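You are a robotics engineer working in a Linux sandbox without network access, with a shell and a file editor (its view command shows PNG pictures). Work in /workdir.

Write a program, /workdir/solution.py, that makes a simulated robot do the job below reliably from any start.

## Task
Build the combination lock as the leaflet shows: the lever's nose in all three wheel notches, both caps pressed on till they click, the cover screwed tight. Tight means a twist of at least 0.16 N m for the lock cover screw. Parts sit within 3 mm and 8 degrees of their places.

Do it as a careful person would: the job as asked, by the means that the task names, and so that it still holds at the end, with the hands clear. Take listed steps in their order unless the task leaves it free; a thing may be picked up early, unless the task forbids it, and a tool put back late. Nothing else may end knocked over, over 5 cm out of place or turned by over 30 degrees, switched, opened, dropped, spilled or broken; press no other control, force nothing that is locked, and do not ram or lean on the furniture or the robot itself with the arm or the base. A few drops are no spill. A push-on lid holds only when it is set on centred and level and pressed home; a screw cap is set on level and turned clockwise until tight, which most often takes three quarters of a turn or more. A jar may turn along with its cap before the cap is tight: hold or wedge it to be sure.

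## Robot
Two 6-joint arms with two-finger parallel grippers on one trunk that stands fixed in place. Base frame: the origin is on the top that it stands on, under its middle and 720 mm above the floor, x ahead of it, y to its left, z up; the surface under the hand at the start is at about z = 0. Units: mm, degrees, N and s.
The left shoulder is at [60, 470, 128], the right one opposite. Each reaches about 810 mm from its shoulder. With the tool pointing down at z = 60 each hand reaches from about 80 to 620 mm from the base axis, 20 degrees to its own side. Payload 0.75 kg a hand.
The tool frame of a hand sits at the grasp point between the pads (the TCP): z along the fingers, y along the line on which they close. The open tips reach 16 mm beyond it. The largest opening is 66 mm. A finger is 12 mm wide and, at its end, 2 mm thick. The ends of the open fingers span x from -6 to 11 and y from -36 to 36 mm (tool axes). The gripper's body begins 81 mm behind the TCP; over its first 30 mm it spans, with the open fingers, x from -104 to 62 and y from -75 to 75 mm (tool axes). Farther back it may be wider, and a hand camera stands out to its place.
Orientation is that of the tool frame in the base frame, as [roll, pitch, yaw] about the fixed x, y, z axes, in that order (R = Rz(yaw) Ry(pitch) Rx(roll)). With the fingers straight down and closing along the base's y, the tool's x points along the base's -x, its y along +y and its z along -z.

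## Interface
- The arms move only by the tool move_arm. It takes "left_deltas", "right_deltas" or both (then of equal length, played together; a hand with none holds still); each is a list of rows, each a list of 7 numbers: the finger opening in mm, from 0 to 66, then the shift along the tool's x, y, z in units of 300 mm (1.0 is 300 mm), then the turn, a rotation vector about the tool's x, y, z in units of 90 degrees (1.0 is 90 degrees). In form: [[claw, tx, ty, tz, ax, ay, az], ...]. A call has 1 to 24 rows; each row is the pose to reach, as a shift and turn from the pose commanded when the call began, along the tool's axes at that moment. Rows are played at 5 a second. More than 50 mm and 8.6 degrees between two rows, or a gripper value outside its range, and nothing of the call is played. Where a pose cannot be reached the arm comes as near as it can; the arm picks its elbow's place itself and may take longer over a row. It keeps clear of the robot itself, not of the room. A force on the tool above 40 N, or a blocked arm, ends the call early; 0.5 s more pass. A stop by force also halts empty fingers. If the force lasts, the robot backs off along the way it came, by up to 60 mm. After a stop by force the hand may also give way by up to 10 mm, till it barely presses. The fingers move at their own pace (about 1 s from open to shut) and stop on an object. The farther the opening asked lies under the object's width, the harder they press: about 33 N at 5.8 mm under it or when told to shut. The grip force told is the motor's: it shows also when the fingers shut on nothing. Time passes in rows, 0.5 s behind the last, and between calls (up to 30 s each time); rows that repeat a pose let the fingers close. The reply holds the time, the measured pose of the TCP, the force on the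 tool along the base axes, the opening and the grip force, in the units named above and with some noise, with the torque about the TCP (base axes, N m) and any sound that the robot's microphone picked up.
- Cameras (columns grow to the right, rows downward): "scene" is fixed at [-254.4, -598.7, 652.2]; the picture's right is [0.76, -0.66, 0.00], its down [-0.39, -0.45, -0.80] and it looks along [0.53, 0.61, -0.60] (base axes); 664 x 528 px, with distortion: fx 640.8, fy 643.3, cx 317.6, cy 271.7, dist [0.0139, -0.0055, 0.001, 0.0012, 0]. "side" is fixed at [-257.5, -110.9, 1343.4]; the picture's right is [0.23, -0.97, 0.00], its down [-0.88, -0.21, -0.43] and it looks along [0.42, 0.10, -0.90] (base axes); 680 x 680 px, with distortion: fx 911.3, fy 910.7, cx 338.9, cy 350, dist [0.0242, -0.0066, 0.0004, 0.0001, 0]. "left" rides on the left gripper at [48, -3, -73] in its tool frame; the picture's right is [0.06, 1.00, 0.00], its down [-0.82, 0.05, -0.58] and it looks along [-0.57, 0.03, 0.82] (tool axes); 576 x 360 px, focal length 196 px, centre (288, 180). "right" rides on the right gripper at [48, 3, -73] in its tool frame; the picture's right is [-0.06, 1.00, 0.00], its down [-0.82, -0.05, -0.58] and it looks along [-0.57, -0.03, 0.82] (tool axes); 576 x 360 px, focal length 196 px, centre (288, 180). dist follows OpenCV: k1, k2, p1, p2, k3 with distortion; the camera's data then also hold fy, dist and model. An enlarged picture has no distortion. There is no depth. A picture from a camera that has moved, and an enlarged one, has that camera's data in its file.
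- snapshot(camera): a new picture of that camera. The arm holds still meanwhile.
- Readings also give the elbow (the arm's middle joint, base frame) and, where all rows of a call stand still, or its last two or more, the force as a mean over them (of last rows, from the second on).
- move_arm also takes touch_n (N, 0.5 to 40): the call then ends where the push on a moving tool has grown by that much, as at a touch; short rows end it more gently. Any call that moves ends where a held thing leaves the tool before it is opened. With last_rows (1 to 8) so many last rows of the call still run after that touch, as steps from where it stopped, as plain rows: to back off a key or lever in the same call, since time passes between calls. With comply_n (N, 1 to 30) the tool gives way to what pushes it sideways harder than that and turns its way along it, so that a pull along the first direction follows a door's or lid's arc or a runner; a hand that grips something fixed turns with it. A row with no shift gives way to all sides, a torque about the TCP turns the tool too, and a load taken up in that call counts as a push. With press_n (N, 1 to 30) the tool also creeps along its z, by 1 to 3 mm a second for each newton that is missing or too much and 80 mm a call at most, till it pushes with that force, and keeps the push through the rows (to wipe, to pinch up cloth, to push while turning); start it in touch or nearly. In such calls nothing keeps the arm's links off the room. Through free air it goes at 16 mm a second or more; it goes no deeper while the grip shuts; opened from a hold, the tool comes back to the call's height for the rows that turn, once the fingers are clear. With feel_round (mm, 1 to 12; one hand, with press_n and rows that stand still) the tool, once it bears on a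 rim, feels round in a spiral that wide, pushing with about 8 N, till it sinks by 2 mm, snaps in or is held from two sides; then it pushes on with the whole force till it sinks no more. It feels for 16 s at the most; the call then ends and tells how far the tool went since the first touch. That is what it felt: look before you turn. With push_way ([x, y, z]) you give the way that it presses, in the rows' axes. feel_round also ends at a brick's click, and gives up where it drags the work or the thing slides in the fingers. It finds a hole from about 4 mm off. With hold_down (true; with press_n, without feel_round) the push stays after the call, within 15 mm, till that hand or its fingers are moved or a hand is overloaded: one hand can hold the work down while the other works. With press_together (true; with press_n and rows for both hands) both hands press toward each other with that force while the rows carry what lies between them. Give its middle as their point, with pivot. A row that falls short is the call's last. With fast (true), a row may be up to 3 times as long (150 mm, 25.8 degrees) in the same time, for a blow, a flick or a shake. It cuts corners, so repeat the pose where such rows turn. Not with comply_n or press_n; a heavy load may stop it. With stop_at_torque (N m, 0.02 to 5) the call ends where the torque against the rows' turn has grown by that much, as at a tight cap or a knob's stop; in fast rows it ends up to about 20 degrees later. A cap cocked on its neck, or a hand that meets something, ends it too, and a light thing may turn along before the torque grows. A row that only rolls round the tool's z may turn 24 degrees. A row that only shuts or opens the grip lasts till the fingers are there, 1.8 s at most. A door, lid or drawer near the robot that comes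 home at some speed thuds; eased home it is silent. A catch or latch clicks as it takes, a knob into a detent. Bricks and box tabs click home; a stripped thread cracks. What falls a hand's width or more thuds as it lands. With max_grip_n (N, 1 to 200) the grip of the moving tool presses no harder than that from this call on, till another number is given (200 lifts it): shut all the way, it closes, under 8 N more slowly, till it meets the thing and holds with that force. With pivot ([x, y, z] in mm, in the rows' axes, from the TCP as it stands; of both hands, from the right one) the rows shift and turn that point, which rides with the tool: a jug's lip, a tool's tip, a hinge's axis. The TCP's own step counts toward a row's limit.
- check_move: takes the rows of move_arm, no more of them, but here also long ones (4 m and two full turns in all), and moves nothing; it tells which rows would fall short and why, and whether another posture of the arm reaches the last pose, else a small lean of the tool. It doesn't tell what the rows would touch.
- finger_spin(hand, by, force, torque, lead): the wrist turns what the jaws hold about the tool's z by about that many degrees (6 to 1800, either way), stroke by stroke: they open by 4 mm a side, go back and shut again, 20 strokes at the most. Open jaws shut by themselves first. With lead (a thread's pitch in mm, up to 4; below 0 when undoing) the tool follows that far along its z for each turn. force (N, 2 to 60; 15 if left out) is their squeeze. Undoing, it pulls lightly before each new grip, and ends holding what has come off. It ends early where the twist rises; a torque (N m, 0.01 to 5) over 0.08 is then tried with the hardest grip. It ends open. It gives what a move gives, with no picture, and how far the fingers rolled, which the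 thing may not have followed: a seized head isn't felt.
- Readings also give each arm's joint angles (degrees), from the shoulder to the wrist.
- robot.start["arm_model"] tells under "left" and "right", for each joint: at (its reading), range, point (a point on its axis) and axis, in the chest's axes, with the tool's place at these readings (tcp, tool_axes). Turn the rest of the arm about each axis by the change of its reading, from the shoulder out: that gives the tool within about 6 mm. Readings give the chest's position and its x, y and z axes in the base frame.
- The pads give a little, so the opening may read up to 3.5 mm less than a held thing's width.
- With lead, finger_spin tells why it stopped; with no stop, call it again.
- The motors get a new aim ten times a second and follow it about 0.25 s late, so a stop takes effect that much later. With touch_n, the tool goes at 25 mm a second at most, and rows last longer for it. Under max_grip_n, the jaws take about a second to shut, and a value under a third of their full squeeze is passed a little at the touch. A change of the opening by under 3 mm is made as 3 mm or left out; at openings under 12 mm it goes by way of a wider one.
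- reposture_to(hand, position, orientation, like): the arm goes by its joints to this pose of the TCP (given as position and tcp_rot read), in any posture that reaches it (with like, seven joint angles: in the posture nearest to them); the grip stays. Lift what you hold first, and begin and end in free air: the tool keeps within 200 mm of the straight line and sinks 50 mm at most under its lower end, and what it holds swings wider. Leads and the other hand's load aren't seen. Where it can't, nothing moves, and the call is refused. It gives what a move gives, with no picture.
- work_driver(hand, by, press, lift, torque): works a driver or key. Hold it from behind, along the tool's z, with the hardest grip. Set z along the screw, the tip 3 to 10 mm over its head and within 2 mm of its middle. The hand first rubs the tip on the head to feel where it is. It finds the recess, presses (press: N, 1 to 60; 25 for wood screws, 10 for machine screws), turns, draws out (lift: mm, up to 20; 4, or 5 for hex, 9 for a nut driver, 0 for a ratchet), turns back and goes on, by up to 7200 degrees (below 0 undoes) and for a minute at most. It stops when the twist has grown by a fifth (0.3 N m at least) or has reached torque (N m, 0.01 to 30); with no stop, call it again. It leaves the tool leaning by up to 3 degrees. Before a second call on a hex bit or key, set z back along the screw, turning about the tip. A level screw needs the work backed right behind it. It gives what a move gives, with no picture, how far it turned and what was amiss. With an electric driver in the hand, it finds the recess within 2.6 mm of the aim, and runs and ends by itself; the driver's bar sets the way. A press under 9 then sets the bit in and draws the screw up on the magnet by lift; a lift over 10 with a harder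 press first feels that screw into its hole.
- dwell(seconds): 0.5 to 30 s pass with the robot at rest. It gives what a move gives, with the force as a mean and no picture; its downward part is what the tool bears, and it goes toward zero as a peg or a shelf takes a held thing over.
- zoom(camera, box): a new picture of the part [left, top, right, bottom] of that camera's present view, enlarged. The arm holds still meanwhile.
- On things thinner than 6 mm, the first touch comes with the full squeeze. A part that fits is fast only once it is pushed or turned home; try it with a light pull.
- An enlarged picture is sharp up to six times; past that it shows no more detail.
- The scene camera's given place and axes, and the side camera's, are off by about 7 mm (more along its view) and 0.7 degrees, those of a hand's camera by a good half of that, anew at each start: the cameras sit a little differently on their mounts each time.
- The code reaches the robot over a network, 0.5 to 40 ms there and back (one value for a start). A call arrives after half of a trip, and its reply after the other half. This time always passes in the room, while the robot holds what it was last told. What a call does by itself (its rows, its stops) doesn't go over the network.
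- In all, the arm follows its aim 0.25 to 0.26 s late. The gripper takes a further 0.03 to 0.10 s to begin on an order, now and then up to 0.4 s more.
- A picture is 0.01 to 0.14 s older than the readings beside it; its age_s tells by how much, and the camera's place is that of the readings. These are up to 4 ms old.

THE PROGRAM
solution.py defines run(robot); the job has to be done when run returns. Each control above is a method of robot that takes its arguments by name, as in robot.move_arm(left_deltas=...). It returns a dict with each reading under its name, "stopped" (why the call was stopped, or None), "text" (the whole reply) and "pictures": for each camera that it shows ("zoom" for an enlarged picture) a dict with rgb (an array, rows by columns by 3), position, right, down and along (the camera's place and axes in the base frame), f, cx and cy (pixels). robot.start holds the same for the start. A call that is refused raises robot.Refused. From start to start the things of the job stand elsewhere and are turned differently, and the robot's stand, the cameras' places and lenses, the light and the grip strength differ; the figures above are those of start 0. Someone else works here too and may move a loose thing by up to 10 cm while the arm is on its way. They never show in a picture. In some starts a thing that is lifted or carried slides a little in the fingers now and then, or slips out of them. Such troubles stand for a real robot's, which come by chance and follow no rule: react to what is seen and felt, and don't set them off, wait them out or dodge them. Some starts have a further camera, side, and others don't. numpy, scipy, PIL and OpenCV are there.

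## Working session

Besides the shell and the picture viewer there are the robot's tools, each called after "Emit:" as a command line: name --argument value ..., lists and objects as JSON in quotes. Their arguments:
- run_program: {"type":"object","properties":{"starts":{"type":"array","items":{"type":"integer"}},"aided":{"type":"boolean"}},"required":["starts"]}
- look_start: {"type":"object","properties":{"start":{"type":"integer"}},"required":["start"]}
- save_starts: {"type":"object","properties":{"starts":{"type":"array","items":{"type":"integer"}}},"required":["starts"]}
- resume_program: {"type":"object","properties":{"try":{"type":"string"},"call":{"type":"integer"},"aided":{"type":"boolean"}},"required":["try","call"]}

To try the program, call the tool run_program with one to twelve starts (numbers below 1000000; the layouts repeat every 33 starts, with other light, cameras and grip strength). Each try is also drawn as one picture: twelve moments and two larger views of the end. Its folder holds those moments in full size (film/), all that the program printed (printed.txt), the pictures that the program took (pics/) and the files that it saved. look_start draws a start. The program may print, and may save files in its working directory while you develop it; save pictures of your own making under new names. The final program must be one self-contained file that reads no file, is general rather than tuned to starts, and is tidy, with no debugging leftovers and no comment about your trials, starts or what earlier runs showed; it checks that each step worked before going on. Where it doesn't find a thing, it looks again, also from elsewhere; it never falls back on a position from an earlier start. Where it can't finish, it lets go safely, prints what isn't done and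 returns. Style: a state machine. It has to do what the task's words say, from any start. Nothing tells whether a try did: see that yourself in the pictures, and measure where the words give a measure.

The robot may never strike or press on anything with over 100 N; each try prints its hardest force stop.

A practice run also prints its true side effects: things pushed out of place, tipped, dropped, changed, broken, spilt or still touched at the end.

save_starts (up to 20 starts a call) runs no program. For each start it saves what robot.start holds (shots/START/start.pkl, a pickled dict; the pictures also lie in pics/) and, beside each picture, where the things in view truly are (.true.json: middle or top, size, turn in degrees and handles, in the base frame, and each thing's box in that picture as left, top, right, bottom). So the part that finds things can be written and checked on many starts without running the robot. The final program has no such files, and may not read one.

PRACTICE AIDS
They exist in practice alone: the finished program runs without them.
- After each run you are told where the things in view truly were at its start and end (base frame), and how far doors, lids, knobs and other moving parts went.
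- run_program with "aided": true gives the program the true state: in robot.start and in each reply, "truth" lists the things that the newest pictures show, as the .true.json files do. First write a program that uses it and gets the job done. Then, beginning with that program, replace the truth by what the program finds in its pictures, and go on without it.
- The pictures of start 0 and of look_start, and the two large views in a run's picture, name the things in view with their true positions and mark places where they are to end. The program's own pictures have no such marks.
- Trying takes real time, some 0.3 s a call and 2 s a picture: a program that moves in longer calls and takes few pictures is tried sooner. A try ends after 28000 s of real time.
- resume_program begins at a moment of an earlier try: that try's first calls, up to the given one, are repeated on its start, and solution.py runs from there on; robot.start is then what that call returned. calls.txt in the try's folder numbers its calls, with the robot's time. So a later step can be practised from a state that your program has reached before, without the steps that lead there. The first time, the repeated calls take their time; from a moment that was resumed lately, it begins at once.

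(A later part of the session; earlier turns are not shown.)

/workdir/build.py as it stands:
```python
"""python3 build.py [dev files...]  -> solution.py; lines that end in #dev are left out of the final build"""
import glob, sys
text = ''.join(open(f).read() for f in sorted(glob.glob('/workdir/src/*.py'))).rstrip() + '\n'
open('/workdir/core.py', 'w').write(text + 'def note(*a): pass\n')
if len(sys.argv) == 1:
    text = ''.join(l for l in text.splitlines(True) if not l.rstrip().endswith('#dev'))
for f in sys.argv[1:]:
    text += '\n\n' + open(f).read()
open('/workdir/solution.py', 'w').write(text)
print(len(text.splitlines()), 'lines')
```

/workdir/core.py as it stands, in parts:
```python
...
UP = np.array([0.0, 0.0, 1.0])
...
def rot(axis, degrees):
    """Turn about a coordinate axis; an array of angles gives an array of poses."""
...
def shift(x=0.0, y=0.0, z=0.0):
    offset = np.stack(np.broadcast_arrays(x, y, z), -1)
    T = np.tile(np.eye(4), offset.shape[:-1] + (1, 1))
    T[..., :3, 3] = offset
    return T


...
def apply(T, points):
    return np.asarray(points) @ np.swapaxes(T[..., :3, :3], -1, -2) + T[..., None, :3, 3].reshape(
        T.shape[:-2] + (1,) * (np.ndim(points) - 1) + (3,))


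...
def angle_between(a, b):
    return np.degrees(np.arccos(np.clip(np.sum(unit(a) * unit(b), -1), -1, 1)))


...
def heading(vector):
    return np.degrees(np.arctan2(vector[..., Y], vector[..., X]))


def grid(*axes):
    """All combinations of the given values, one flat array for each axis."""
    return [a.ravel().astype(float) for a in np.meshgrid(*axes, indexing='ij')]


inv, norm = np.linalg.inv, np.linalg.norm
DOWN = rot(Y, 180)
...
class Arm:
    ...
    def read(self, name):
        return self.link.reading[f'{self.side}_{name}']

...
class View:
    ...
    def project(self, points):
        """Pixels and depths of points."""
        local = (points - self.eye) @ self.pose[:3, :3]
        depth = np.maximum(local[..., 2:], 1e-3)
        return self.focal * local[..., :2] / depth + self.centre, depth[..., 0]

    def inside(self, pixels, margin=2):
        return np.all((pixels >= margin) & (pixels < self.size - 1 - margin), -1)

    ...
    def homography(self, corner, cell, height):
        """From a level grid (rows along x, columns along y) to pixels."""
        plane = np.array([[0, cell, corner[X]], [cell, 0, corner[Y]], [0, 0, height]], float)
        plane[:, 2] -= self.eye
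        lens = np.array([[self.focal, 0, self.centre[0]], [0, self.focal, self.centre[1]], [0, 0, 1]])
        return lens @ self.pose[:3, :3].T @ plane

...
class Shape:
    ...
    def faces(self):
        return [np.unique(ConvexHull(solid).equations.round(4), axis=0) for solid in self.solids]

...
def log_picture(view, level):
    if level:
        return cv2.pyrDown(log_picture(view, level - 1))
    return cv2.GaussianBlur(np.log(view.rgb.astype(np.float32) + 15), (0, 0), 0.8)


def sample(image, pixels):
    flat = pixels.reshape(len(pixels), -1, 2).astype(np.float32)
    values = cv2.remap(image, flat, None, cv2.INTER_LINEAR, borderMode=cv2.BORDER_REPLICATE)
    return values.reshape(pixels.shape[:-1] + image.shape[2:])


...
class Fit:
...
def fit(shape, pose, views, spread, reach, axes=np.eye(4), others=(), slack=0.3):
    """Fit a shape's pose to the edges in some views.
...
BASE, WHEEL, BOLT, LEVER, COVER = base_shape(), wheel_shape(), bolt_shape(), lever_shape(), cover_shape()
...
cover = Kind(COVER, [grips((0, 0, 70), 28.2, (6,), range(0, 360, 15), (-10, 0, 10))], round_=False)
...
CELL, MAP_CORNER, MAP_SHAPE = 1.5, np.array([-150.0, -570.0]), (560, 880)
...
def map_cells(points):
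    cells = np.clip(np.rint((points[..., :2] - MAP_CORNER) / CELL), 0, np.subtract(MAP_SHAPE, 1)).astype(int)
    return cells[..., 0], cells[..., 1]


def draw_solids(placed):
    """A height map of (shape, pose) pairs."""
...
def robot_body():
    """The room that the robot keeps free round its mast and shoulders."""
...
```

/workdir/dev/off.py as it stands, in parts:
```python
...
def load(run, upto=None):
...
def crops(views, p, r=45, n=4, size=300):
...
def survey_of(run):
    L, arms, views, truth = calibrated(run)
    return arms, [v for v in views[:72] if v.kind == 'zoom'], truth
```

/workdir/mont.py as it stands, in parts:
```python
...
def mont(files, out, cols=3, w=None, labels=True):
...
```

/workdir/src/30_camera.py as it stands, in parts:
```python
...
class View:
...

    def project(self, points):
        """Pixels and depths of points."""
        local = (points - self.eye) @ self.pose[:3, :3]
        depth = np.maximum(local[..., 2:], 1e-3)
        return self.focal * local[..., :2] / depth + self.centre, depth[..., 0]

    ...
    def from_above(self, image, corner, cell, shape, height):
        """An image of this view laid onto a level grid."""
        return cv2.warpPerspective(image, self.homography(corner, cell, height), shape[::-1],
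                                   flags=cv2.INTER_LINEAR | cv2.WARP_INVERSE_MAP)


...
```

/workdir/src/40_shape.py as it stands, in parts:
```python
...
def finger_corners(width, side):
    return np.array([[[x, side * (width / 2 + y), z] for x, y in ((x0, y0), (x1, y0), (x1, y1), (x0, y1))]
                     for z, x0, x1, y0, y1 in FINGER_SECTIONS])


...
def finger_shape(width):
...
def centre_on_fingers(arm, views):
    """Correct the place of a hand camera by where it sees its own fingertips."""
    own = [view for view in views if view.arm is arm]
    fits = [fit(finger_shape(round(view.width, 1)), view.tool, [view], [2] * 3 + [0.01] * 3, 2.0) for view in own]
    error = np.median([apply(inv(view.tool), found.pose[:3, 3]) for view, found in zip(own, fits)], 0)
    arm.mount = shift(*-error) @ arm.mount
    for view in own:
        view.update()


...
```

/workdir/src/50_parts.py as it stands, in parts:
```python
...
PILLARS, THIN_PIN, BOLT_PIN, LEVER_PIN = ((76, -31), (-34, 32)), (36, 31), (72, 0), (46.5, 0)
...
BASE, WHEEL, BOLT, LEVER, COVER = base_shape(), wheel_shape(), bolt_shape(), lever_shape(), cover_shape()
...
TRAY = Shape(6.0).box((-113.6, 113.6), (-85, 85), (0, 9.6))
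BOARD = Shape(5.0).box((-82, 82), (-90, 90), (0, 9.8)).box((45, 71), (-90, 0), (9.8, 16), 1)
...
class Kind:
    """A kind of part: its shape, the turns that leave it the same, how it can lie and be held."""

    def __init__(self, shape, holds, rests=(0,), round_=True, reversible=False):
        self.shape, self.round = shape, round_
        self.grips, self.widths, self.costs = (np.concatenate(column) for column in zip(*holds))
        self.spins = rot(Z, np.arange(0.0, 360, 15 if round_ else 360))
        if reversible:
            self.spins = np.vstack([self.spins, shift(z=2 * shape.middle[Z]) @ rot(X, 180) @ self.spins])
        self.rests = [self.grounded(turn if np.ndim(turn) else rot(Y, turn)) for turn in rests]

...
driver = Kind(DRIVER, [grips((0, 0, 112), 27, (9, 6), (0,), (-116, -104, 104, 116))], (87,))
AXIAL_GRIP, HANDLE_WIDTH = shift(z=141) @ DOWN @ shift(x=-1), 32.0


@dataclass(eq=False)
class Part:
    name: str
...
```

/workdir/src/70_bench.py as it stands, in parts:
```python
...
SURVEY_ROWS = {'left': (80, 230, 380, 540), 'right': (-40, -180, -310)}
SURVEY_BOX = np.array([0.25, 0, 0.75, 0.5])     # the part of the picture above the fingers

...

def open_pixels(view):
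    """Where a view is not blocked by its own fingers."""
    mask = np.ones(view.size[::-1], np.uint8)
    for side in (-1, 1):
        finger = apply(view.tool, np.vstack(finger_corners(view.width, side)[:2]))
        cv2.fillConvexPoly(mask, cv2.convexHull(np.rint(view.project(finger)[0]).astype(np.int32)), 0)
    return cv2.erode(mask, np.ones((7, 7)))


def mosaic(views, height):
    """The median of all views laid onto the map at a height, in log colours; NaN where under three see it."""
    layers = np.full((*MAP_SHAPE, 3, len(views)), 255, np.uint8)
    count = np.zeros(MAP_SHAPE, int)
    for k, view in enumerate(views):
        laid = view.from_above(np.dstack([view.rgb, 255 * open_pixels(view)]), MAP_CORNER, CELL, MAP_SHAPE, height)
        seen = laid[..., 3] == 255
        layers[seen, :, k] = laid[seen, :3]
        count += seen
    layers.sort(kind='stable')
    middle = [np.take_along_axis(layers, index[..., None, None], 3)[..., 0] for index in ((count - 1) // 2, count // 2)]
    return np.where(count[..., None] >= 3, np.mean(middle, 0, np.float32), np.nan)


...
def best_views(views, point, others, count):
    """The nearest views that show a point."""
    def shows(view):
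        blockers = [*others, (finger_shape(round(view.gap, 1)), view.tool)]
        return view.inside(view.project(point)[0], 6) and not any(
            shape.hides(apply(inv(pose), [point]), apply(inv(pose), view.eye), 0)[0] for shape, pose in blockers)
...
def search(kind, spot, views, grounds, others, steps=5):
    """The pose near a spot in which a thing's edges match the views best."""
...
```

View /workdir/pics/m1.png

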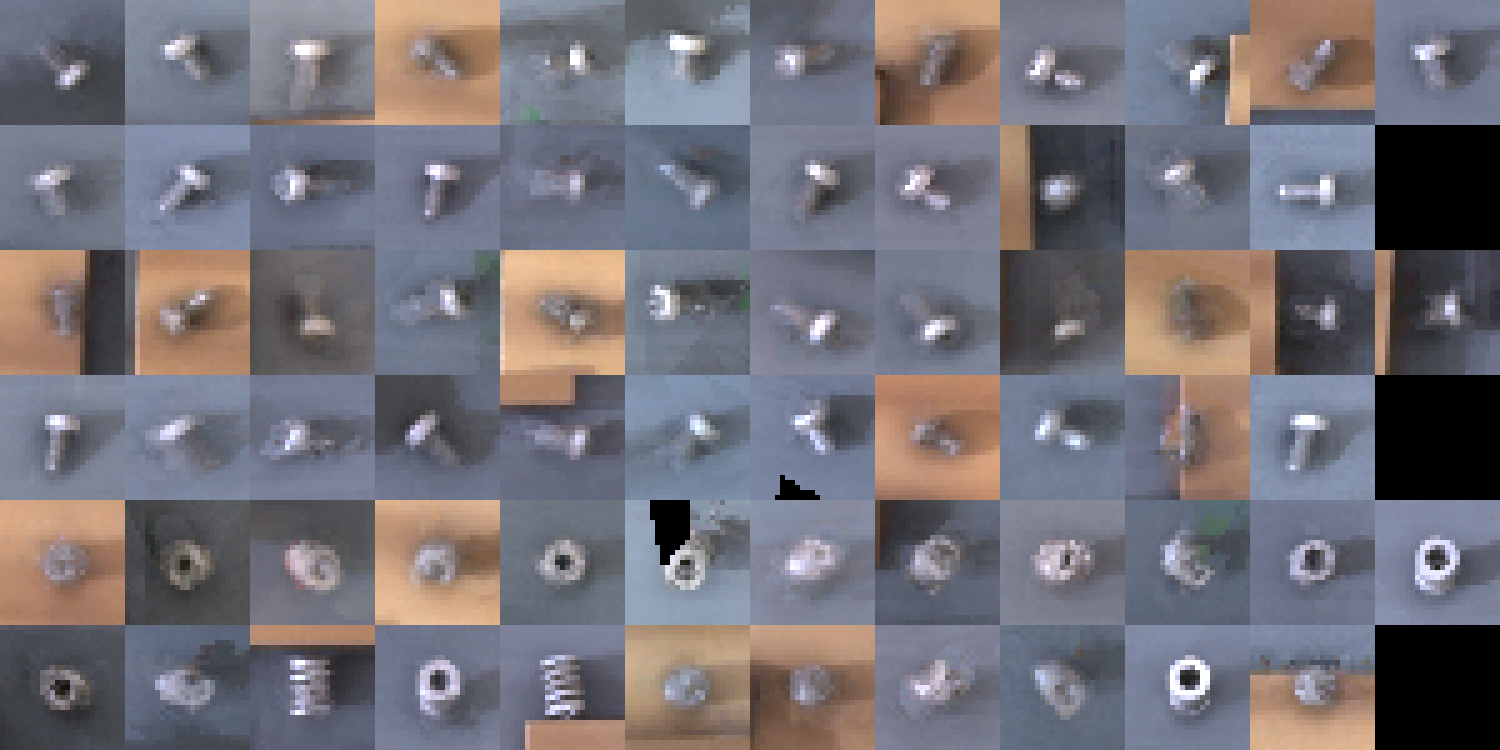

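```bash
cd /workdir && cat > /tmp/b5.py <<'EOF'
from dev.off import *
def tint(m,tab):
    l=np.log((m+4)/(tab+4)); return np.stack([l[...,0]-l[...,1],l[...,2]-l[...,1],l[...,1]],-1)
d=np.load('/tmp/mos_026_start2.npz'); M={h:d[f'h{h}'].astype(np.float32) for h in (0,10,22,62)}
tab=np.nanmedian(M[0][130:430,200:700].reshape(-1,3),0)
for n,h,p in (('board',10,(280,-140)),('tray',10,(300,340)),('plate',22,(285,60)),('plinth',22,(222,60)),('neck',22,(452,-158)),('handle',22,(445,-120)),('shadow',0,(420,-290)),('mint',62,(440,-380))):
    i,j=map_cells(np.array(p,float)); print(n,np.nanmedian(tint(M[h][i-4:i+5,j-4:j+5],tab).reshape(-1,3),0))
ims=[]
for run in ('026_start5','008_start9','008_start20','026_start21'):
    arms,views,truth=survey_of(run); R=pickle.load(open(f'/tmp/ref_{run}.pkl','rb')); T=R['cover'][0]
    print(run,R['cover'][4]['yaw'],heading(T[:3,0]))
    ims+=crops(views,apply(T,(0,0,62)),r=95,n=4,size=330)
mont(ims,'pics/m1.png',4)
EOF
./py -W ignore /tmp/b5.py
```

```text
board [ 0.26 -0.22  0.33]
tray [ 0.29 -0.27 -0.03]
plate [ 0.19 -0.31 -0.19]
plinth [ 0.03  0.16 -0.7 ]
neck [ 0.82  0.06 -0.18]
handle [ 0.06  0.07 -0.3 ]
shadow [-0.01  0.1  -0.33]
mint [nan nan nan]
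026_start5 -90.0 -90.13535336583735
008_start9 -131.0 -131.27782859007212
008_start20 -92.0 90.24948221621077
026_start21 76.0 76.22025236010806
```

View /workdir/pics/m1.png

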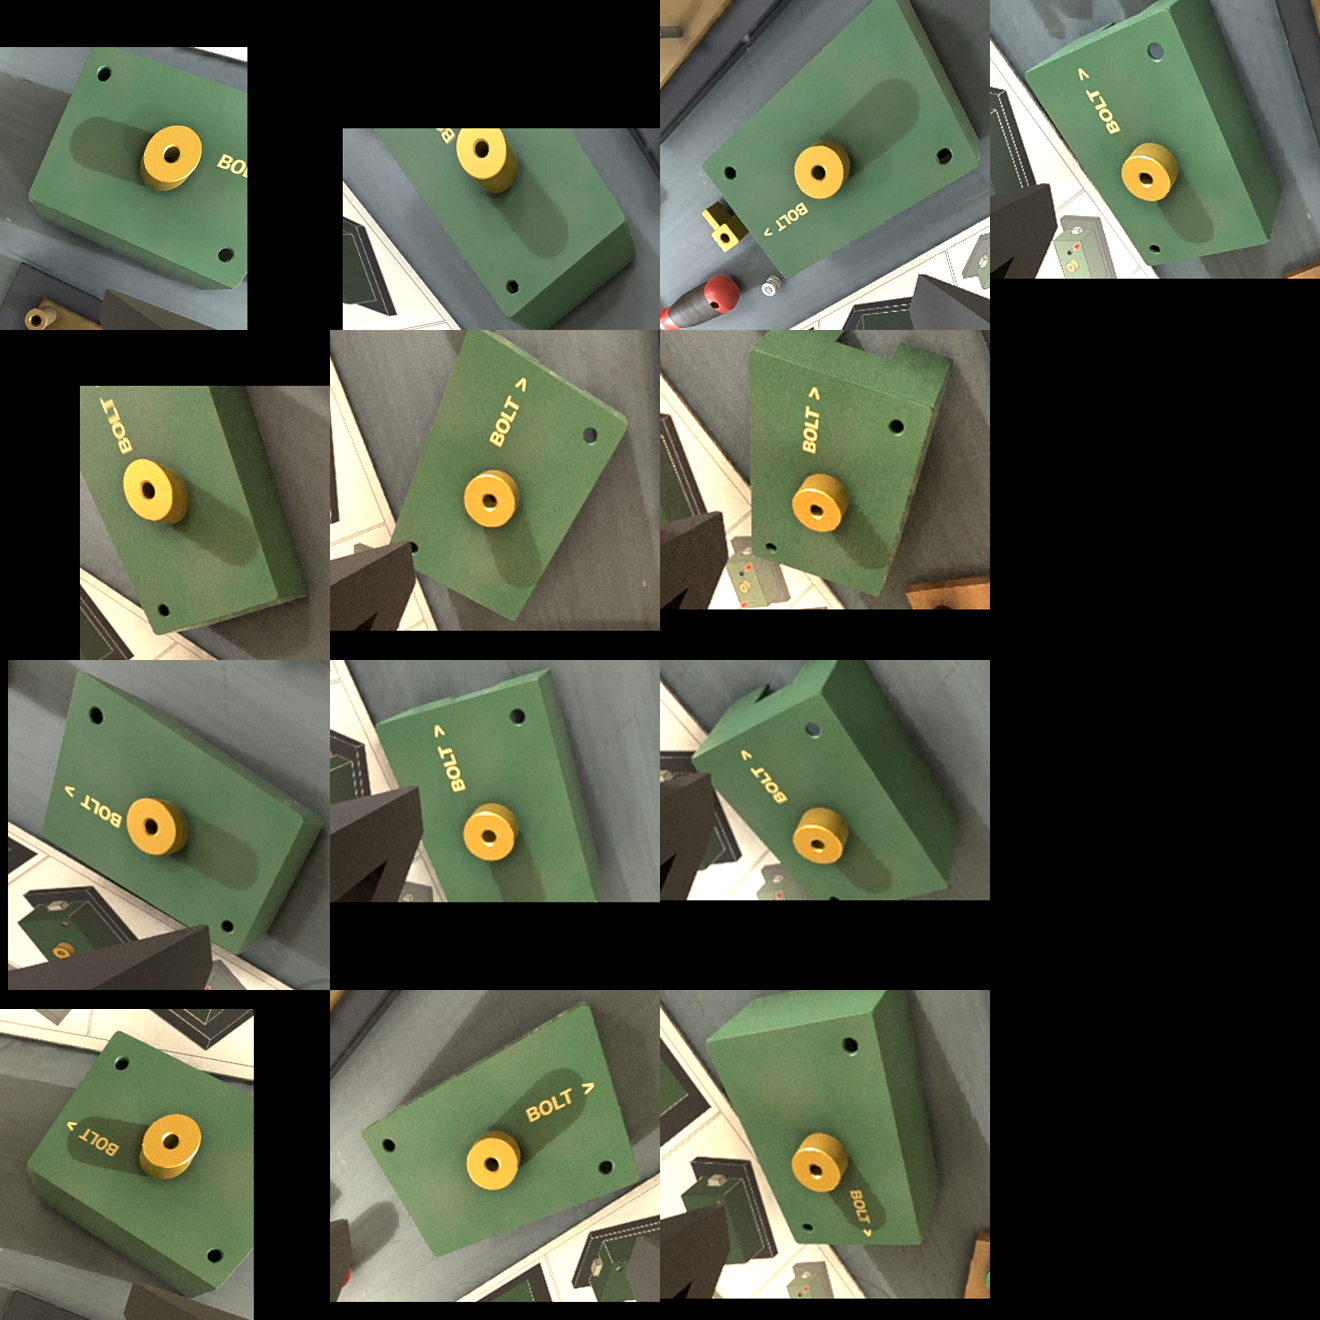

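```bash
cd /workdir && python3 - <<'EOF'
s=open('src/50_parts.py').read()
a=s.index("@dataclass(eq=False)\nclass Part:")
s=s[:a]+'''base, tray, board = (Kind(shape, round_=False) for shape in (BASE, TRAY, BOARD))

# Colours as logarithms of red over green, blue over green and green, all relative to the bench top.
BRASS, STEEL, COPPER, BRONZE = (0.24, -0.7, 0.4), (0.03, 0.08, 0.55), (0.64, -0.47, -0.2), (0.19, -0.31, -0.25)
RED, BLUE, LIME, GREEN = (1.05, -0.05, -0.4), (-0.4, 0.64, 0.05), (-0.57, -0.44, 0.2), (-0.25, -0.16, -0.04)
BLACK, WOOD = (0.02, 0.12, -0.64), (0.33, -0.32, 0.2)


@dataclass(eq=False)
class Part:
    name: str
    kind: Kind
    colour: tuple
    seat: np.ndarray = None     # its place in the lock's frame
    mouth: float = 0.0          # the height at which it first meets what it goes onto
    drop: float = 0.0           # how far above the seat it may be let go
    pose: np.ndarray = None
    fitted: bool = False

    @property
    def shape(self):
        return self.kind.shape

    @property
    def placed(self):
        return self.shape, self.pose

    @property
    def middle(self):
        return apply(self.pose, self.shape.middle)

    @property
    def target(self):
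        return shift(z=self.drop) @ self.seat

    @property
    def entry(self):
        return self.mouth - self.seat[Z, 3]


def leaflet():
    """The parts in the order in which they go in."""
    parts = []
    for level, (metal, colour) in enumerate((('brass', BRASS), ('steel', STEEL), ('copper', COPPER))):
        parts += [Part(f'{metal} wheel', wheel, colour, shift(z=34 + 9 * level), 76.3, 3),
                  Part(f'spacer {level + 1}', spacer, LIME, shift(z=39 + 9 * level), 76.3, 8)]
    return parts + [
        Part('drive disc', disc, BLACK, shift(z=61), 76.3, 3),
        Part('post cap', post_cap, RED, shift(z=68.5), 76.3),
        Part('bolt', bolt, STEEL, shift(*BOLT_PIN, 29), 41.2),
        Part('lever', lever, BRASS, shift(*LEVER_PIN, 33.5) @ rot(Z, 180), 65.5),
        Part('lever cap', lever_cap, BLUE, shift(*LEVER_PIN, 57.7), 65.5),
        Part('spring', spring, STEEL, shift(*THIN_PIN, 29), 55.3, 10),
        Part('plunger', plunger, BRASS, shift(*THIN_PIN, 45), 55.3),
        Part('cover', cover, GREEN, shift(21.5, 0, 23), 82),
        *[Part(f'screw {k + 1}', screw, STEEL, shift(*place, 91), 97) for k, place in enumerate(PILLARS)]]


'''
s=s.replace("def __init__(self, shape, holds, rests=(0,), round_=True, reversible=False):","def __init__(self, shape, holds=(), rests=(0,), round_=True, reversible=False):")
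s=s.replace("        self.grips, self.widths, self.costs = (np.concatenate(column) for column in zip(*holds))\n","        if holds:\n            self.grips, self.widths, self.costs = (np.concatenate(column) for column in zip(*holds))\n")
s=s.replace("AXIAL_GRIP, HANDLE_WIDTH = shift(z=141) @ DOWN @ shift(x=-1), 32.0\n\n\n","AXIAL_GRIP, HANDLE_WIDTH = shift(z=141) @ DOWN @ shift(x=-1), 32.0\n")
open('src/50_parts.py','w').write(s)

s=open('src/70_bench.py').read()
s=s.replace("in log colours; NaN","NaN").replace("at a height, NaN","at a height; NaN")
s+='''def tint(rgb, white):
    red, green, blue = np.moveaxis(np.log((rgb + 4) / (white + 4), dtype=np.float32), -1, 0)
    return np.stack([red - green, blue - green, green], -1)


def contains(placed, point):
    shape, pose = placed
    local = apply(inv(pose), point)
    return any((faces[:, :3] @ local + faces[:, 3] < 1).all() for faces in shape.faces)


class Survey:
    """Pictures of the whole bench, and the things found in them."""

    def __init__(self, views):
        self.views = views
        mosaics = {height: mosaic(views, height) for height in (8, 20, 60)}
        self.white = np.nanmedian(mosaics[8][map_cells(np.transpose(grid(range(60, 480, 6), range(-250, 450, 6))))], 0)
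        self.tints = {height: np.nan_to_num(tint(rgb, self.white)) for height, rgb in mosaics.items()}

    def blobs(self, part, known):
        """Spots where a patch of the part's size has its colour, the likeliest first."""
        half, response = np.ptp(part.shape.corners, axis=0)[:2].min() / 2 / CELL, 0
        for height in (60,) if part.kind is cover else (8, 20):
            unlike = np.minimum(50 * norm((self.tints[height] - part.colour) * (3, 3, 1), axis=-1) + 10, 255)
            around = cv2.medianBlur(unlike.astype(np.uint8), min(2 * int(3 * half) + 1, 255))
            response = np.maximum(response, 1 - cv2.GaussianBlur(unlike, (0, 0), 0.45 * half) / around)
        response[draw_solids([robot_body(), *known]) > 0] = 0
        for _ in range(14 if part.colour is STEEL else 5):
            peak = np.unravel_index(response.argmax(), MAP_SHAPE)
            labels = ndimage.label(response >= 0.6 * response[peak])[0]
            blob = labels == labels[peak]
            yield MAP_CORNER + CELL * np.mean(np.nonzero(blob), 1), response[peak]
            response[cv2.distanceTransform((~blob).astype(np.uint8), cv2.DIST_L2, 3) < half] = 0

    def examine(self, part, spot, floor, known):
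        """The best pose of a part near a spot."""
        shape = part.shape
        heights = sorted(set(floor[map_cells(spot + np.transpose(grid((-6, 6), (-6, 6))))].tolist()))
        heights += [PEG_SHOULDER] * (part.kind in (wheel, spacer, disc))
        views = best_views(self.views, np.r_[spot, max(heights) + 2 * part.kind.rests[0][Z, 3] * 0 + apply(part.kind.rests[0], shape.middle)[Z] + 2], known, 8)
        if len(views) < 2:
            return Fit(None)
        step = max(1.3, shape.radius / 14)
        trials = search(part.kind, spot, views, np.subtract(heights, 0.3), known)
        best = max((fit(shape, trial.pose, views, (step, step, 0.7, 0.1, 0.1, 8), step, others=known)
                    for trial in trials[:4] if trial.score >= 0.8 * trials[0].score), key=lambda found: found.score)
        if len(set(floor[map_cells(apply(best.pose, shape.corners))])) > 1 and part.kind not in (wheel, spacer, disc):
            leaning = fit(shape, best.pose, views, (3, 3, 4, 12, 12, 8), 3.5, others=known)
            if leaning.score > best.score + 0.05:
                best = leaning
        if part.kind is cover:
            best.pose = max((best.pose, best.pose @ rot(Z, 180)), key=lambda pose: self.lettering(pose, views))
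        return best

    @staticmethod
    def lettering(pose, views):
        """How much of the cover's yellow lettering shows where it should be."""
        points = apply(pose, np.transpose(grid(range(28, 46), range(-3, 4), [62])))
        colours = [sample(log_picture(view, 0), view.project(points)[0]) for view in views
                   if view.inside(view.project(points)[0]).all()]
        return np.median([np.std(colour[:, 0] - colour[:, 1]) for colour in colours] or [0])

    def find(self, part, ground, loose):
        """Look for a part on the `ground` things and beside the `loose` ones."""
        floor, best, merit = draw_solids(ground), None, 0
        self.log = [] #dev
        for spot, likeness in self.blobs(part, loose):
            if likeness < merit:
                break
            found = self.examine(part, spot, floor, loose)
            self.log.append((spot, likeness, found.score, found.pose)) #dev
            if found.score * likeness ** 0.3 > merit and found.seen > 60:
                best, merit = found, found.score * likeness ** 0.3
        return best


'''
s=s.replace("SURVEY_BOX =","PEG_SHOULDER = 18.0\nSURVEY_BOX =")
open('src/70_bench.py','w').write(s)
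EOF
python3 build.py; cat > dev/det.py <<'EOF'
"""offline detection test"""
from dev.off import *
runs=RUNS[int(sys.argv[1])::2] if sys.argv[1] in '01' else sys.argv[1:]
for run in runs:
    arms,views,truth=survey_of(run); R=pickle.load(open(f'/tmp/ref_{run}.pkl','rb')); t0=time.time()
    S=Survey(views); t1=time.time()
    things=[Part('base',base,BRONZE),Part('tray',tray,WOOD),Part('board',board,WOOD),Part('driver',driver,RED)]+leaflet()
    things=things[:3]+sorted(things[3:],key=lambda p:-p.shape.radius)
    ground,loose=[],[]; line=[]; out={}
    for p in things:
        t=time.time(); fl=p.kind in (tray,board)
        f=S.find(p,[] if fl or p.kind is base else ground,loose+(ground if fl else []))
        if f is None: line.append(f'{p.name}:NONE'); continue
        p.pose=f.pose; (ground if fl else loose).append(p.placed); out[p.name]=f.pose
        refs=[v for k,v in R.items() if k.rstrip(' 123')==p.name.rstrip(' 123')]; e=''
        if refs:
            r=min(refs,key=lambda v:norm(apply(v[0],p.shape.middle)-p.middle)); d=norm(apply(r[0],p.shape.middle)-p.middle)
            a=angle_between(r[0][:3,2],p.pose[:3,2]) if p.kind.round else angle_between(r[0][:3,0],p.pose[:3,0])
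            if p.kind in (spring,spacer): a=min(a,180-a)
            if d>1.5 or a>6: e=f' !!d{d:.0f}a{a:.0f}t{angle_between(p.pose[:3,2],UP):.0f}'
        k=[i for i,l in enumerate(S.log) if l[3] is f.pose][0]; others=[l for l in S.log if l[3] is not f.pose]
        rival=max([l[2] for l in others],default=0)
        line.append(f'{p.name[:3]}{p.name[-1]}#{k}/{len(S.log)} L{S.log[k][1]*100:.0f} s{f.score*100:.0f}'+(f'>{rival*100:.0f}' if others else '')+e)
    pickle.dump(out,open(f'/tmp/det_{run}.pkl','wb'))
    print(run,'%.0fs'%(time.time()-t0),' | '.join(line),flush=True)
EOF
./py -W ignore dev/det.py 026_start2 008_start22
```

```text
1421 lines
026_start2 73s base#0/1 L69 s59 | tray#1/2 L58 s72>45 | boad#0/1 L62 s56 | drir#0/3 L63 s54>21 | covr#1/2 L40 s28>23 !!d10a180t0 | bolt#1/12 L60 s47>27 | bral#0/1 L65 s71 | stel#0/1 L57 s72 | copl#0/1 L79 s59 | levr#0/4 L76 s46>21 | dric#0/1 L66 s63 | plur#0/3 L78 s61>22 | spa1#0/1 L59 s69 | spa2#0/1 L53 s76 | spa3#1/2 L45 s73>12 | posp#0/2 L76 s56>19 | levp#0/1 L74 s59 | sprg#1/14 L64 s53>36 | scr1#5/14 L60 s44>37 !!d391a109t76 | scr2#5/14 L60 s43>37 !!d391a108t76
008_start22 84s base#0/3 L68 s56>11 | tray#1/2 L58 s68>40 | boad#0/1 L63 s58 | drir#0/5 L63 s24>26 | covr#0/1 L56 s62 | bolt#3/14 L58 s35>29 !!d7a9t8 | bral#0/1 L59 s66 | stel#3/4 L48 s71>17 | copl#0/1 L77 s58 | levr#0/3 L71 s61>17 !!d8a22t21 | dric#0/2 L68 s59>11 | plur#0/4 L77 s58>68 | spa1#0/1 L54 s68 | spa2#1/2 L52 s72>15 | spa3#1/2 L47 s74>15 | posp#0/2 L82 s70>27 | levp#0/1 L65 s62 | sprg#8/14 L54 s32>68 !!d338a90t90 | scr1#4/14 L56 s35>30 !!d433a48t76 | scr2#4/14 L56 s35>30 !!d433a48t76
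```

```bash
cd /workdir && python3 - <<'EOF'
s=open('src/70_bench.py').read()
s=s.replace('''    def blobs(self, part, known):''','''    def verdicts(self, view, known):
        """For each pixel, as three masks, whether it shows the bench top, a known thing or something else."""
        colour = tint(cv2.GaussianBlur(view.rgb, (0, 0), 1.5).astype(np.float32), self.white)
        bench = np.all((colour > BENCH_LOW) & (colour < BENCH_HIGH), -1)
        bench = cv2.erode(bench.astype(np.uint8), np.ones((3, 3)))
        thing = cv2.dilate(silhouette(view, known), np.ones((5, 5)))
        free = 1 - cv2.dilate(silhouette(view, [(finger_shape(round(view.width, 1)), view.tool)]), np.ones((7, 7)))
        return np.dstack([bench & ~thing, thing, ~bench & ~thing]) & free[..., None]

    def obstacles(self, known):
        """A height map of what stands on the bench besides the known things: all that no view sees through."""
        masks = [self.verdicts(view, known) for view in self.views]
        height = np.full(MAP_SHAPE, 260, np.float32)
        for level in (130, 110, 95, 80, 65, 50, 35, 20, 0):
            bench, thing, other = np.moveaxis(sum(view.from_above(mask, MAP_CORNER, CELL, MAP_SHAPE, level)
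                                                  for view, mask in zip(self.views, masks)), -1, 0)
            height[(bench >= 2) | ((bench + thing > 0) & (other <= bench))] = level
        solid = cv2.morphologyEx((height > 0).astype(np.uint8), cv2.MORPH_OPEN,
                                 cv2.getStructuringElement(cv2.MORPH_ELLIPSE, (23, 23)))
        solid = cv2.dilate(solid, np.ones((7, 7))) & (height > 0)
        height = solid * np.minimum(cv2.dilate(height, np.ones((7, 7))), 100 + 1.5 * CELL * cv2.distanceTransform(solid, cv2.DIST_L2, 5))
        return height

    def blobs(self, part, known):''')
s=s.replace('''def open_pixels(view):
    """Where a view is not blocked by its own fingers."""
    mask = np.ones(view.size[::-1], np.uint8)
    for side in (-1, 1):
        finger = apply(view.tool, np.vstack(finger_corners(view.width, side)[:2]))
        cv2.fillConvexPoly(mask, cv2.convexHull(np.rint(view.project(finger)[0]).astype(np.int32)), 0)
    return cv2.erode(mask, np.ones((7, 7)))
''','''def silhouette(view, placed, grow=0):
    """The pixels that (shape, pose) pairs cover."""
    mask = np.zeros(view.size[::-1], np.uint8)
    for shape, pose in placed:
        for solid in shape.solids:
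            pixels, depth = view.project(apply(pose, solid))
            if depth.min() > 10:
                cv2.fillConvexPoly(mask, cv2.convexHull(np.rint(pixels).astype(np.int32)), 1)
    return cv2.dilate(mask, np.ones((2 * grow + 1, 2 * grow + 1)))


def open_pixels(view):
    return 1 - silhouette(view, [view.fingers], 3)
''')
s=s.replace("thing = cv2.dilate(silhouette(view, known), np.ones((5, 5)))","thing = silhouette(view, known, 2)")
s=s.replace("        free = 1 - cv2.dilate(silhouette(view, [(finger_shape(round(view.width, 1)), view.tool)]), np.ones((7, 7)))\n","").replace("& free[..., None]","& open_pixels(view)[..., None]")
s=s.replace("blockers = [*others, (finger_shape(round(view.gap, 1)), view.tool)]","blockers = [*others, view.fingers]")
s=s.replace("PEG_SHOULDER = 18.0","PEG_SHOULDER = 18.0\nBENCH_LOW, BENCH_HIGH = (-0.13, -0.16, -0.95), (0.13, 0.22, 0.5)")
open('src/70_bench.py','w').write(s)
s=open('src/30_camera.py').read()
s=s.replace('''    def project(self, points):''','''    @property
    def fingers(self):
        return finger_shape(round(self.gap, 1)), self.tool

    def project(self, points):''')
open('src/30_camera.py','w').write(s)
s=open('src/40_shape.py').read()
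s=s.replace("[*others, (finger_shape(round(view.gap, 1)), view.tool)]","[*others, view.fingers]").replace("fit(finger_shape(round(view.width, 1)), view.tool, [view]","fit(*view.fingers, [view]")
open('src/40_shape.py','w').write(s)
EOF
python3 build.py; cat > /tmp/c1.py <<'EOF'
from dev.off import *
ims=[]
for run in sys.argv[1:]:
    arms,views,truth=survey_of(run); R=pickle.load(open(f'/tmp/ref_{run}.pkl','rb')); t0=time.time()
    S=Survey(views); t1=time.time(); known=[(COVER,R['cover'][0])]
    for p in (Part('base',base,BRONZE),Part('tray',tray,WOOD),Part('board',board,WOOD)):
        known.append((p.shape,S.find(p,[],known).pose))
    t2=time.time(); H=S.obstacles(known); print(run,t1-t0,t2-t1,time.time()-t2)
    m=np.nan_to_num(mosaic(views,8)); im=np.clip(m*100/S.white,0,255).astype('uint8')[...,::-1]
    col=cv2.applyColorMap(np.clip(H*1.6,0,255).astype('uint8'),cv2.COLORMAP_JET); im=np.where(H[...,None]>0,(im*.6+col*.4).astype('uint8'),im)
    ims.append(cv2.resize(im[::-1,::-1][40:],None,fx=.85,fy=.85,interpolation=cv2.INTER_AREA))
mont(ims,'pics/m1.png',2)
EOF
./py -W ignore /tmp/c1.py 026_start2 026_start16 026_start5 008_start9
```

```text
1454 lines
026_start2 1.9921112060546875 8.10986876487732 1.0865905284881592
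026_start16 1.9462900161743164 7.1186652183532715 1.0814990997314453
026_start5 1.8414137363433838 11.749272346496582 1.2327523231506348
008_start9 1.515751600265503 11.871219635009766 0.9053902626037598
```

View /workdir/pics/m1.png

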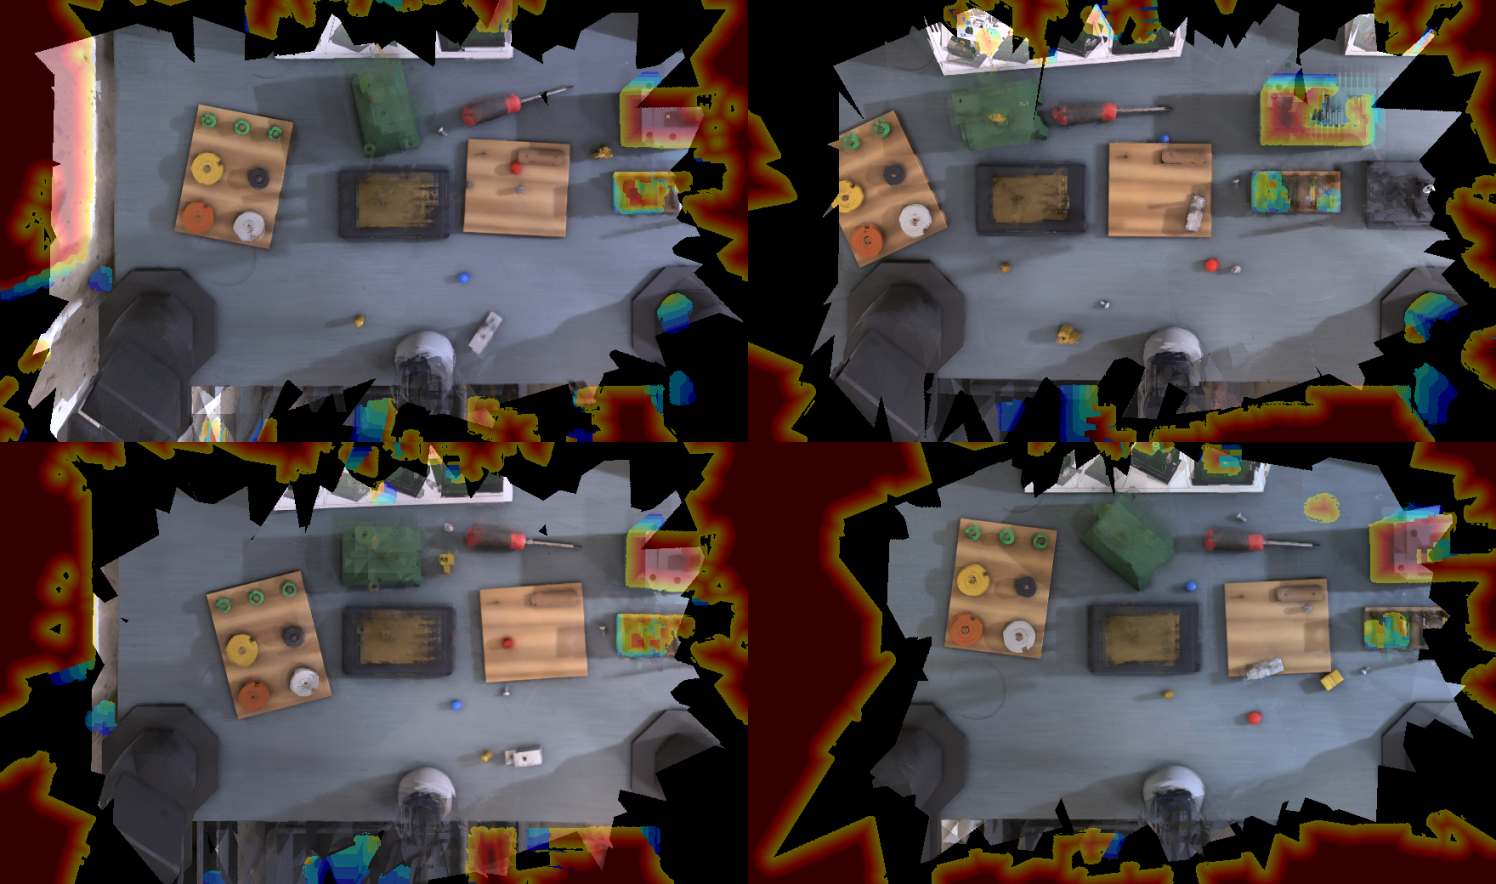

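```bash
cd /workdir && python3 - <<'EOF'
s=open('src/70_bench.py').read()
s=s.replace('''        self.white = np.nanmedian(mosaics[8][map_cells(np.transpose(grid(range(60, 480, 6), range(-250, 450, 6))))], 0)
''','''        near = mosaics[8][map_cells(np.transpose(grid(range(30, 480, 6), range(-250, 450, 6))))]
        colours = tint(near, np.ones(3))[:, :2]
        usual = norm(colours - np.nanmedian(colours, 0), axis=1) < 0.1
        self.white = np.median(near[usual], 0)
''')
a=s.index("    def verdicts("); b=s.index("    def blobs(")
s=s[:a]+'''    def verdicts(self, view, known):
        """For each pixel, as three masks, whether it shows the bench top, a known thing or something else."""
        colour = tint(cv2.GaussianBlur(view.rgb, (0, 0), 1.5).astype(np.float32), self.white)
        bench = cv2.erode(np.all((colour > BENCH_LOW) & (colour < BENCH_HIGH), -1).astype(np.uint8), np.ones((3, 3)))
        thing = silhouette(view, known, 2)
        return np.dstack([bench & ~thing, thing, ~bench & ~thing]) & open_pixels(view)[..., None]

    def votes(self, masks, level):
        laid = [view.from_above(mask, MAP_CORNER, CELL, MAP_SHAPE, level) for view, mask in zip(self.views, masks)]
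        return np.moveaxis(sum(laid), -1, 0)

    def obstacles(self, known):
        """A height map of what stands on the bench besides the known things: all that no view sees through."""
        masks = [self.verdicts(view, known) for view in self.views]
        bench, thing, other = self.votes(masks, 0)
        labels = ndimage.label(opened((bench + thing > 0) & (other <= 2 * bench), 4))[0]
        solid = opened(labels != np.bincount(labels[labels > 0]).argmax(), 22)
        for view, mask in zip(self.views, masks):
            mask[..., 0] &= cv2.warpPerspective(1 - solid, view.homography(MAP_CORNER, CELL, 0), view.size)
        height = np.minimum(100 + 1.5 * CELL * cv2.distanceTransform(solid, cv2.DIST_L2, 5), 260)
        for level in (110, 95, 80, 65, 50, 35, 20):
            bench, _, other = self.votes(masks, level)
            height[opened((bench >= 2) | (bench > other), 8) & (height > level) > 0] = level
        return solid * height

'''+s[b:]
s=s.replace('''def contains(placed''','''def opened(mask, width):
    """A mask on the map without its parts that are narrower than `width`."""
    disc = cv2.getStructuringElement(cv2.MORPH_ELLIPSE, (int(width / CELL) | 1,) * 2)
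    return cv2.morphologyEx(mask.astype(np.uint8), cv2.MORPH_OPEN, disc)


def contains(placed''')
s=s.replace("(-0.13, -0.16, -0.95), (0.13, 0.22, 0.5)","(-0.11, -0.16, -0.75), (0.13, 0.16, 0.5)").replace("argmax(), 22)","argmax(), 32)")
open('src/70_bench.py','w').write(s)
EOF
python3 build.py; cat > /tmp/c1.py <<'EOF'
from dev.off import *
ims=[]
for run in sys.argv[1:]:
    arms,views,truth=survey_of(run); R=pickle.load(open(f'/tmp/ref_{run}.pkl','rb')); t0=time.time()
    S=Survey(views); t1=time.time(); known=[(COVER,R['cover'][0])]; f=f'/tmp/fix_{run}.pkl'
    if not os.path.exists(f):
        for p in (Part('base',base,BRONZE),Part('tray',tray,WOOD),Part('board',board,WOOD)):
            known.append((p.shape,S.find(p,[],known).pose))
        pickle.dump([k[1] for k in known],open(f,'wb'))
    known=list(zip((COVER,BASE,TRAY,BOARD),pickle.load(open(f,'rb'))))
    t2=time.time(); H=S.obstacles(known); print(run,t1-t0,t2-t1,time.time()-t2,S.white)
    m=np.nan_to_num(mosaic(views,8)); im=np.clip(m*100/S.white,0,255).astype('uint8')[...,::-1]
    col=cv2.applyColorMap(np.clip(H*1.6,0,255).astype('uint8'),cv2.COLORMAP_JET); im=np.where(H[...,None]>0,(im*.6+col*.4).astype('uint8'),im)
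    ims.append(cv2.resize(im[::-1,::-1][40:],None,fx=.85,fy=.85,interpolation=cv2.INTER_AREA))
mont(ims,'pics/m1.png',2)
EOF
./py -W ignore /tmp/c1.py 026_start2 026_start16 026_start5 008_start9 026_start21 008_start20
```

```text
1466 lines
026_start2 1.9874441623687744 8.697869062423706 1.205507516860962 [89.5 89.  78. ]
026_start16 2.127399444580078 7.169581174850464 1.2204768657684326 [82.  83.5 77.5]
026_start5 1.945613145828247 9.321134567260742 1.2614812850952148 [104. 110. 106.]
008_start9 1.7853634357452393 11.722451448440552 1.2223658561706543 [99.  94.  82.5]
026_start21 2.093503475189209 8.56390929222107 1.264678716659546 [108.  107.5  95. ]
008_start20 1.6287741661071777 8.891906499862671 1.0617754459381104 [80.  82.  77.5]
```

View /workdir/pics/m1.png

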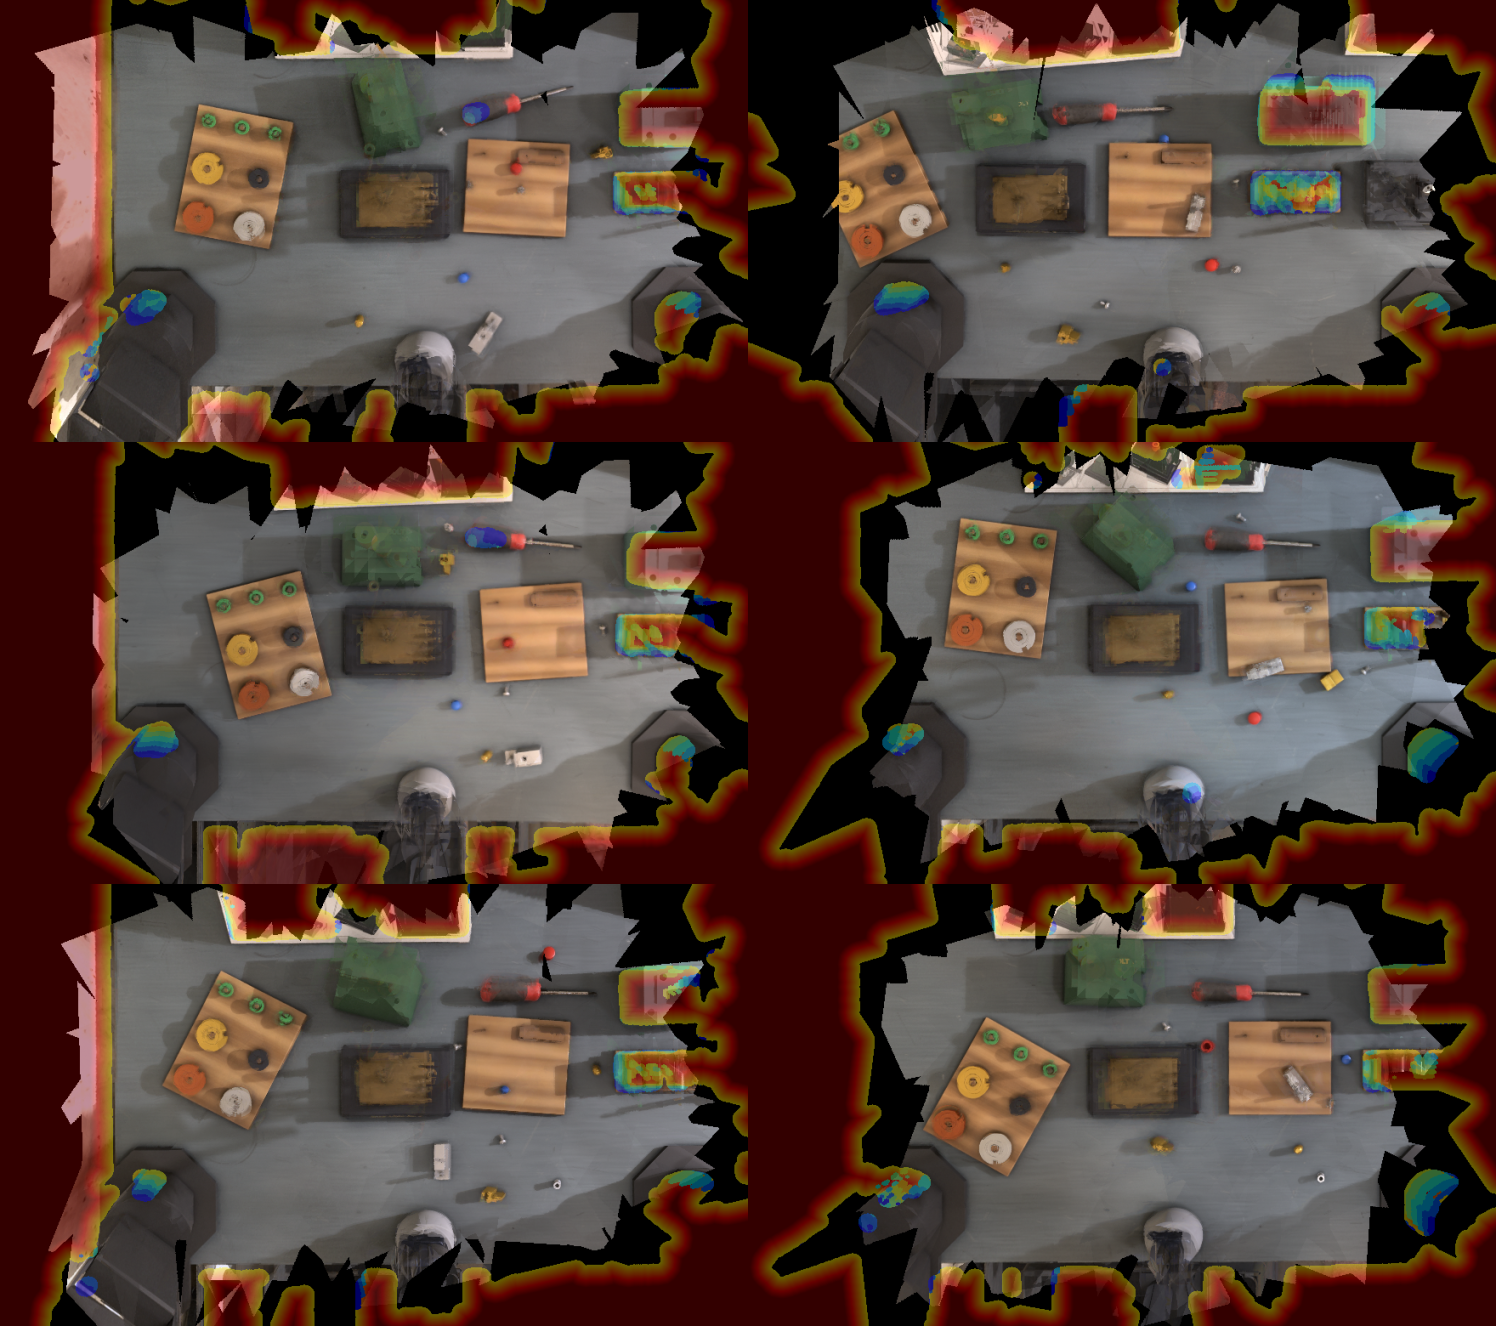

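```bash
cd /workdir && cat > /tmp/c2.py <<'EOF'
from dev.off import *
arms,views,truth=survey_of('026_start16')
ims=crops(views,(295,-400,20),r=130,n=3,size=420)+crops(views,(295,-235,20),r=110,n=3,size=420)
mont(ims,'pics/m1.png',3)
S=Survey(views)
for n,p in (('proj',(270,-375)),('proj',(320,-390)),('proj',(260,-420)),('mount',(150,420)),('shadow',(410,-160)),('shadow',(355,-250)),('shadow',(20,-250)),('paper',(505,300))):
    i,j=map_cells(np.array(p,float)); print(n,np.nanmedian(S.tints[8][i-4:i+5,j-4:j+5].reshape(-1,3),0))
for run in RUNS[::2]:
    arms,views,truth=survey_of(run); S=Survey(views); R=pickle.load(open(f'/tmp/ref_{run}.pkl','rb')); out=[]
    for k,v in R.items():
        if v[4]['foot_top_z'][0]<5 and k not in('cover',):
            i,j=map_cells(v[0][:3,3]); w=S.tints[8][i-14:i+15,j-14:j+15].reshape(-1,3); out.append(np.median(w,0))
    out=np.array(out); print(run,out.min(0),out.max(0),np.percentile(S.tints[8][420:470,300:600,2],90))
EOF
./py -W ignore /tmp/c2.py
```

```text
proj [ 0.07 -0.02 -0.5 ]
proj [ 0.04 -0.01 -0.33]
proj [ 0.08 -0.04 -0.85]
mount [ 0.09 -0.04 -0.54]
shadow [-0.14 -0.12 -0.19]
shadow [ 0.    0.01 -0.06]
shadow [ 0.05 -0.05 -0.04]
paper [ 0.04 -0.05  0.26]
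026_start2 [ 0.  -0.1 -0.3] [0.08 0.02 0.26] 0.5972992
026_start5 [ 0.01 -0.15 -0.13] [ 0.09 -0.    0.52] 0.66196424
026_start10 [-0.03 -0.04 -0.19] [0.08 0.04 0.37] 0.6011283
026_start14 [ 0.01 -0.03 -0.26] [0.08 0.01 0.21] 0.59156734
026_start16 [ 0.01 -0.33 -0.33] [ 0.24 -0.    0.11] 0.6988452
026_start18 [-0.01 -0.04 -0.4 ] [0.07 0.02 0.38] 0.49052036
008_start0 [-0.02 -0.06 -0.38] [0.07 0.03 0.33] 0.6020569
008_start3 [-0.01 -0.08 -0.11] [0.09 0.01 0.31] 0.6279066
008_start8 [-0.02 -0.12 -0.31] [0.09 0.03 0.18] 0.76397324
008_start11 [-0.02 -0.04 -0.36] [0.02 0.05 0.12] 0.63934445
008_start19 [-0.04 -0.25 -0.56] [0.07 0.05 0.46] 0.6535119
008_start22 [-0.06 -0.19 -0.1 ] [0.17 0.04 0.27] 0.6225296
```

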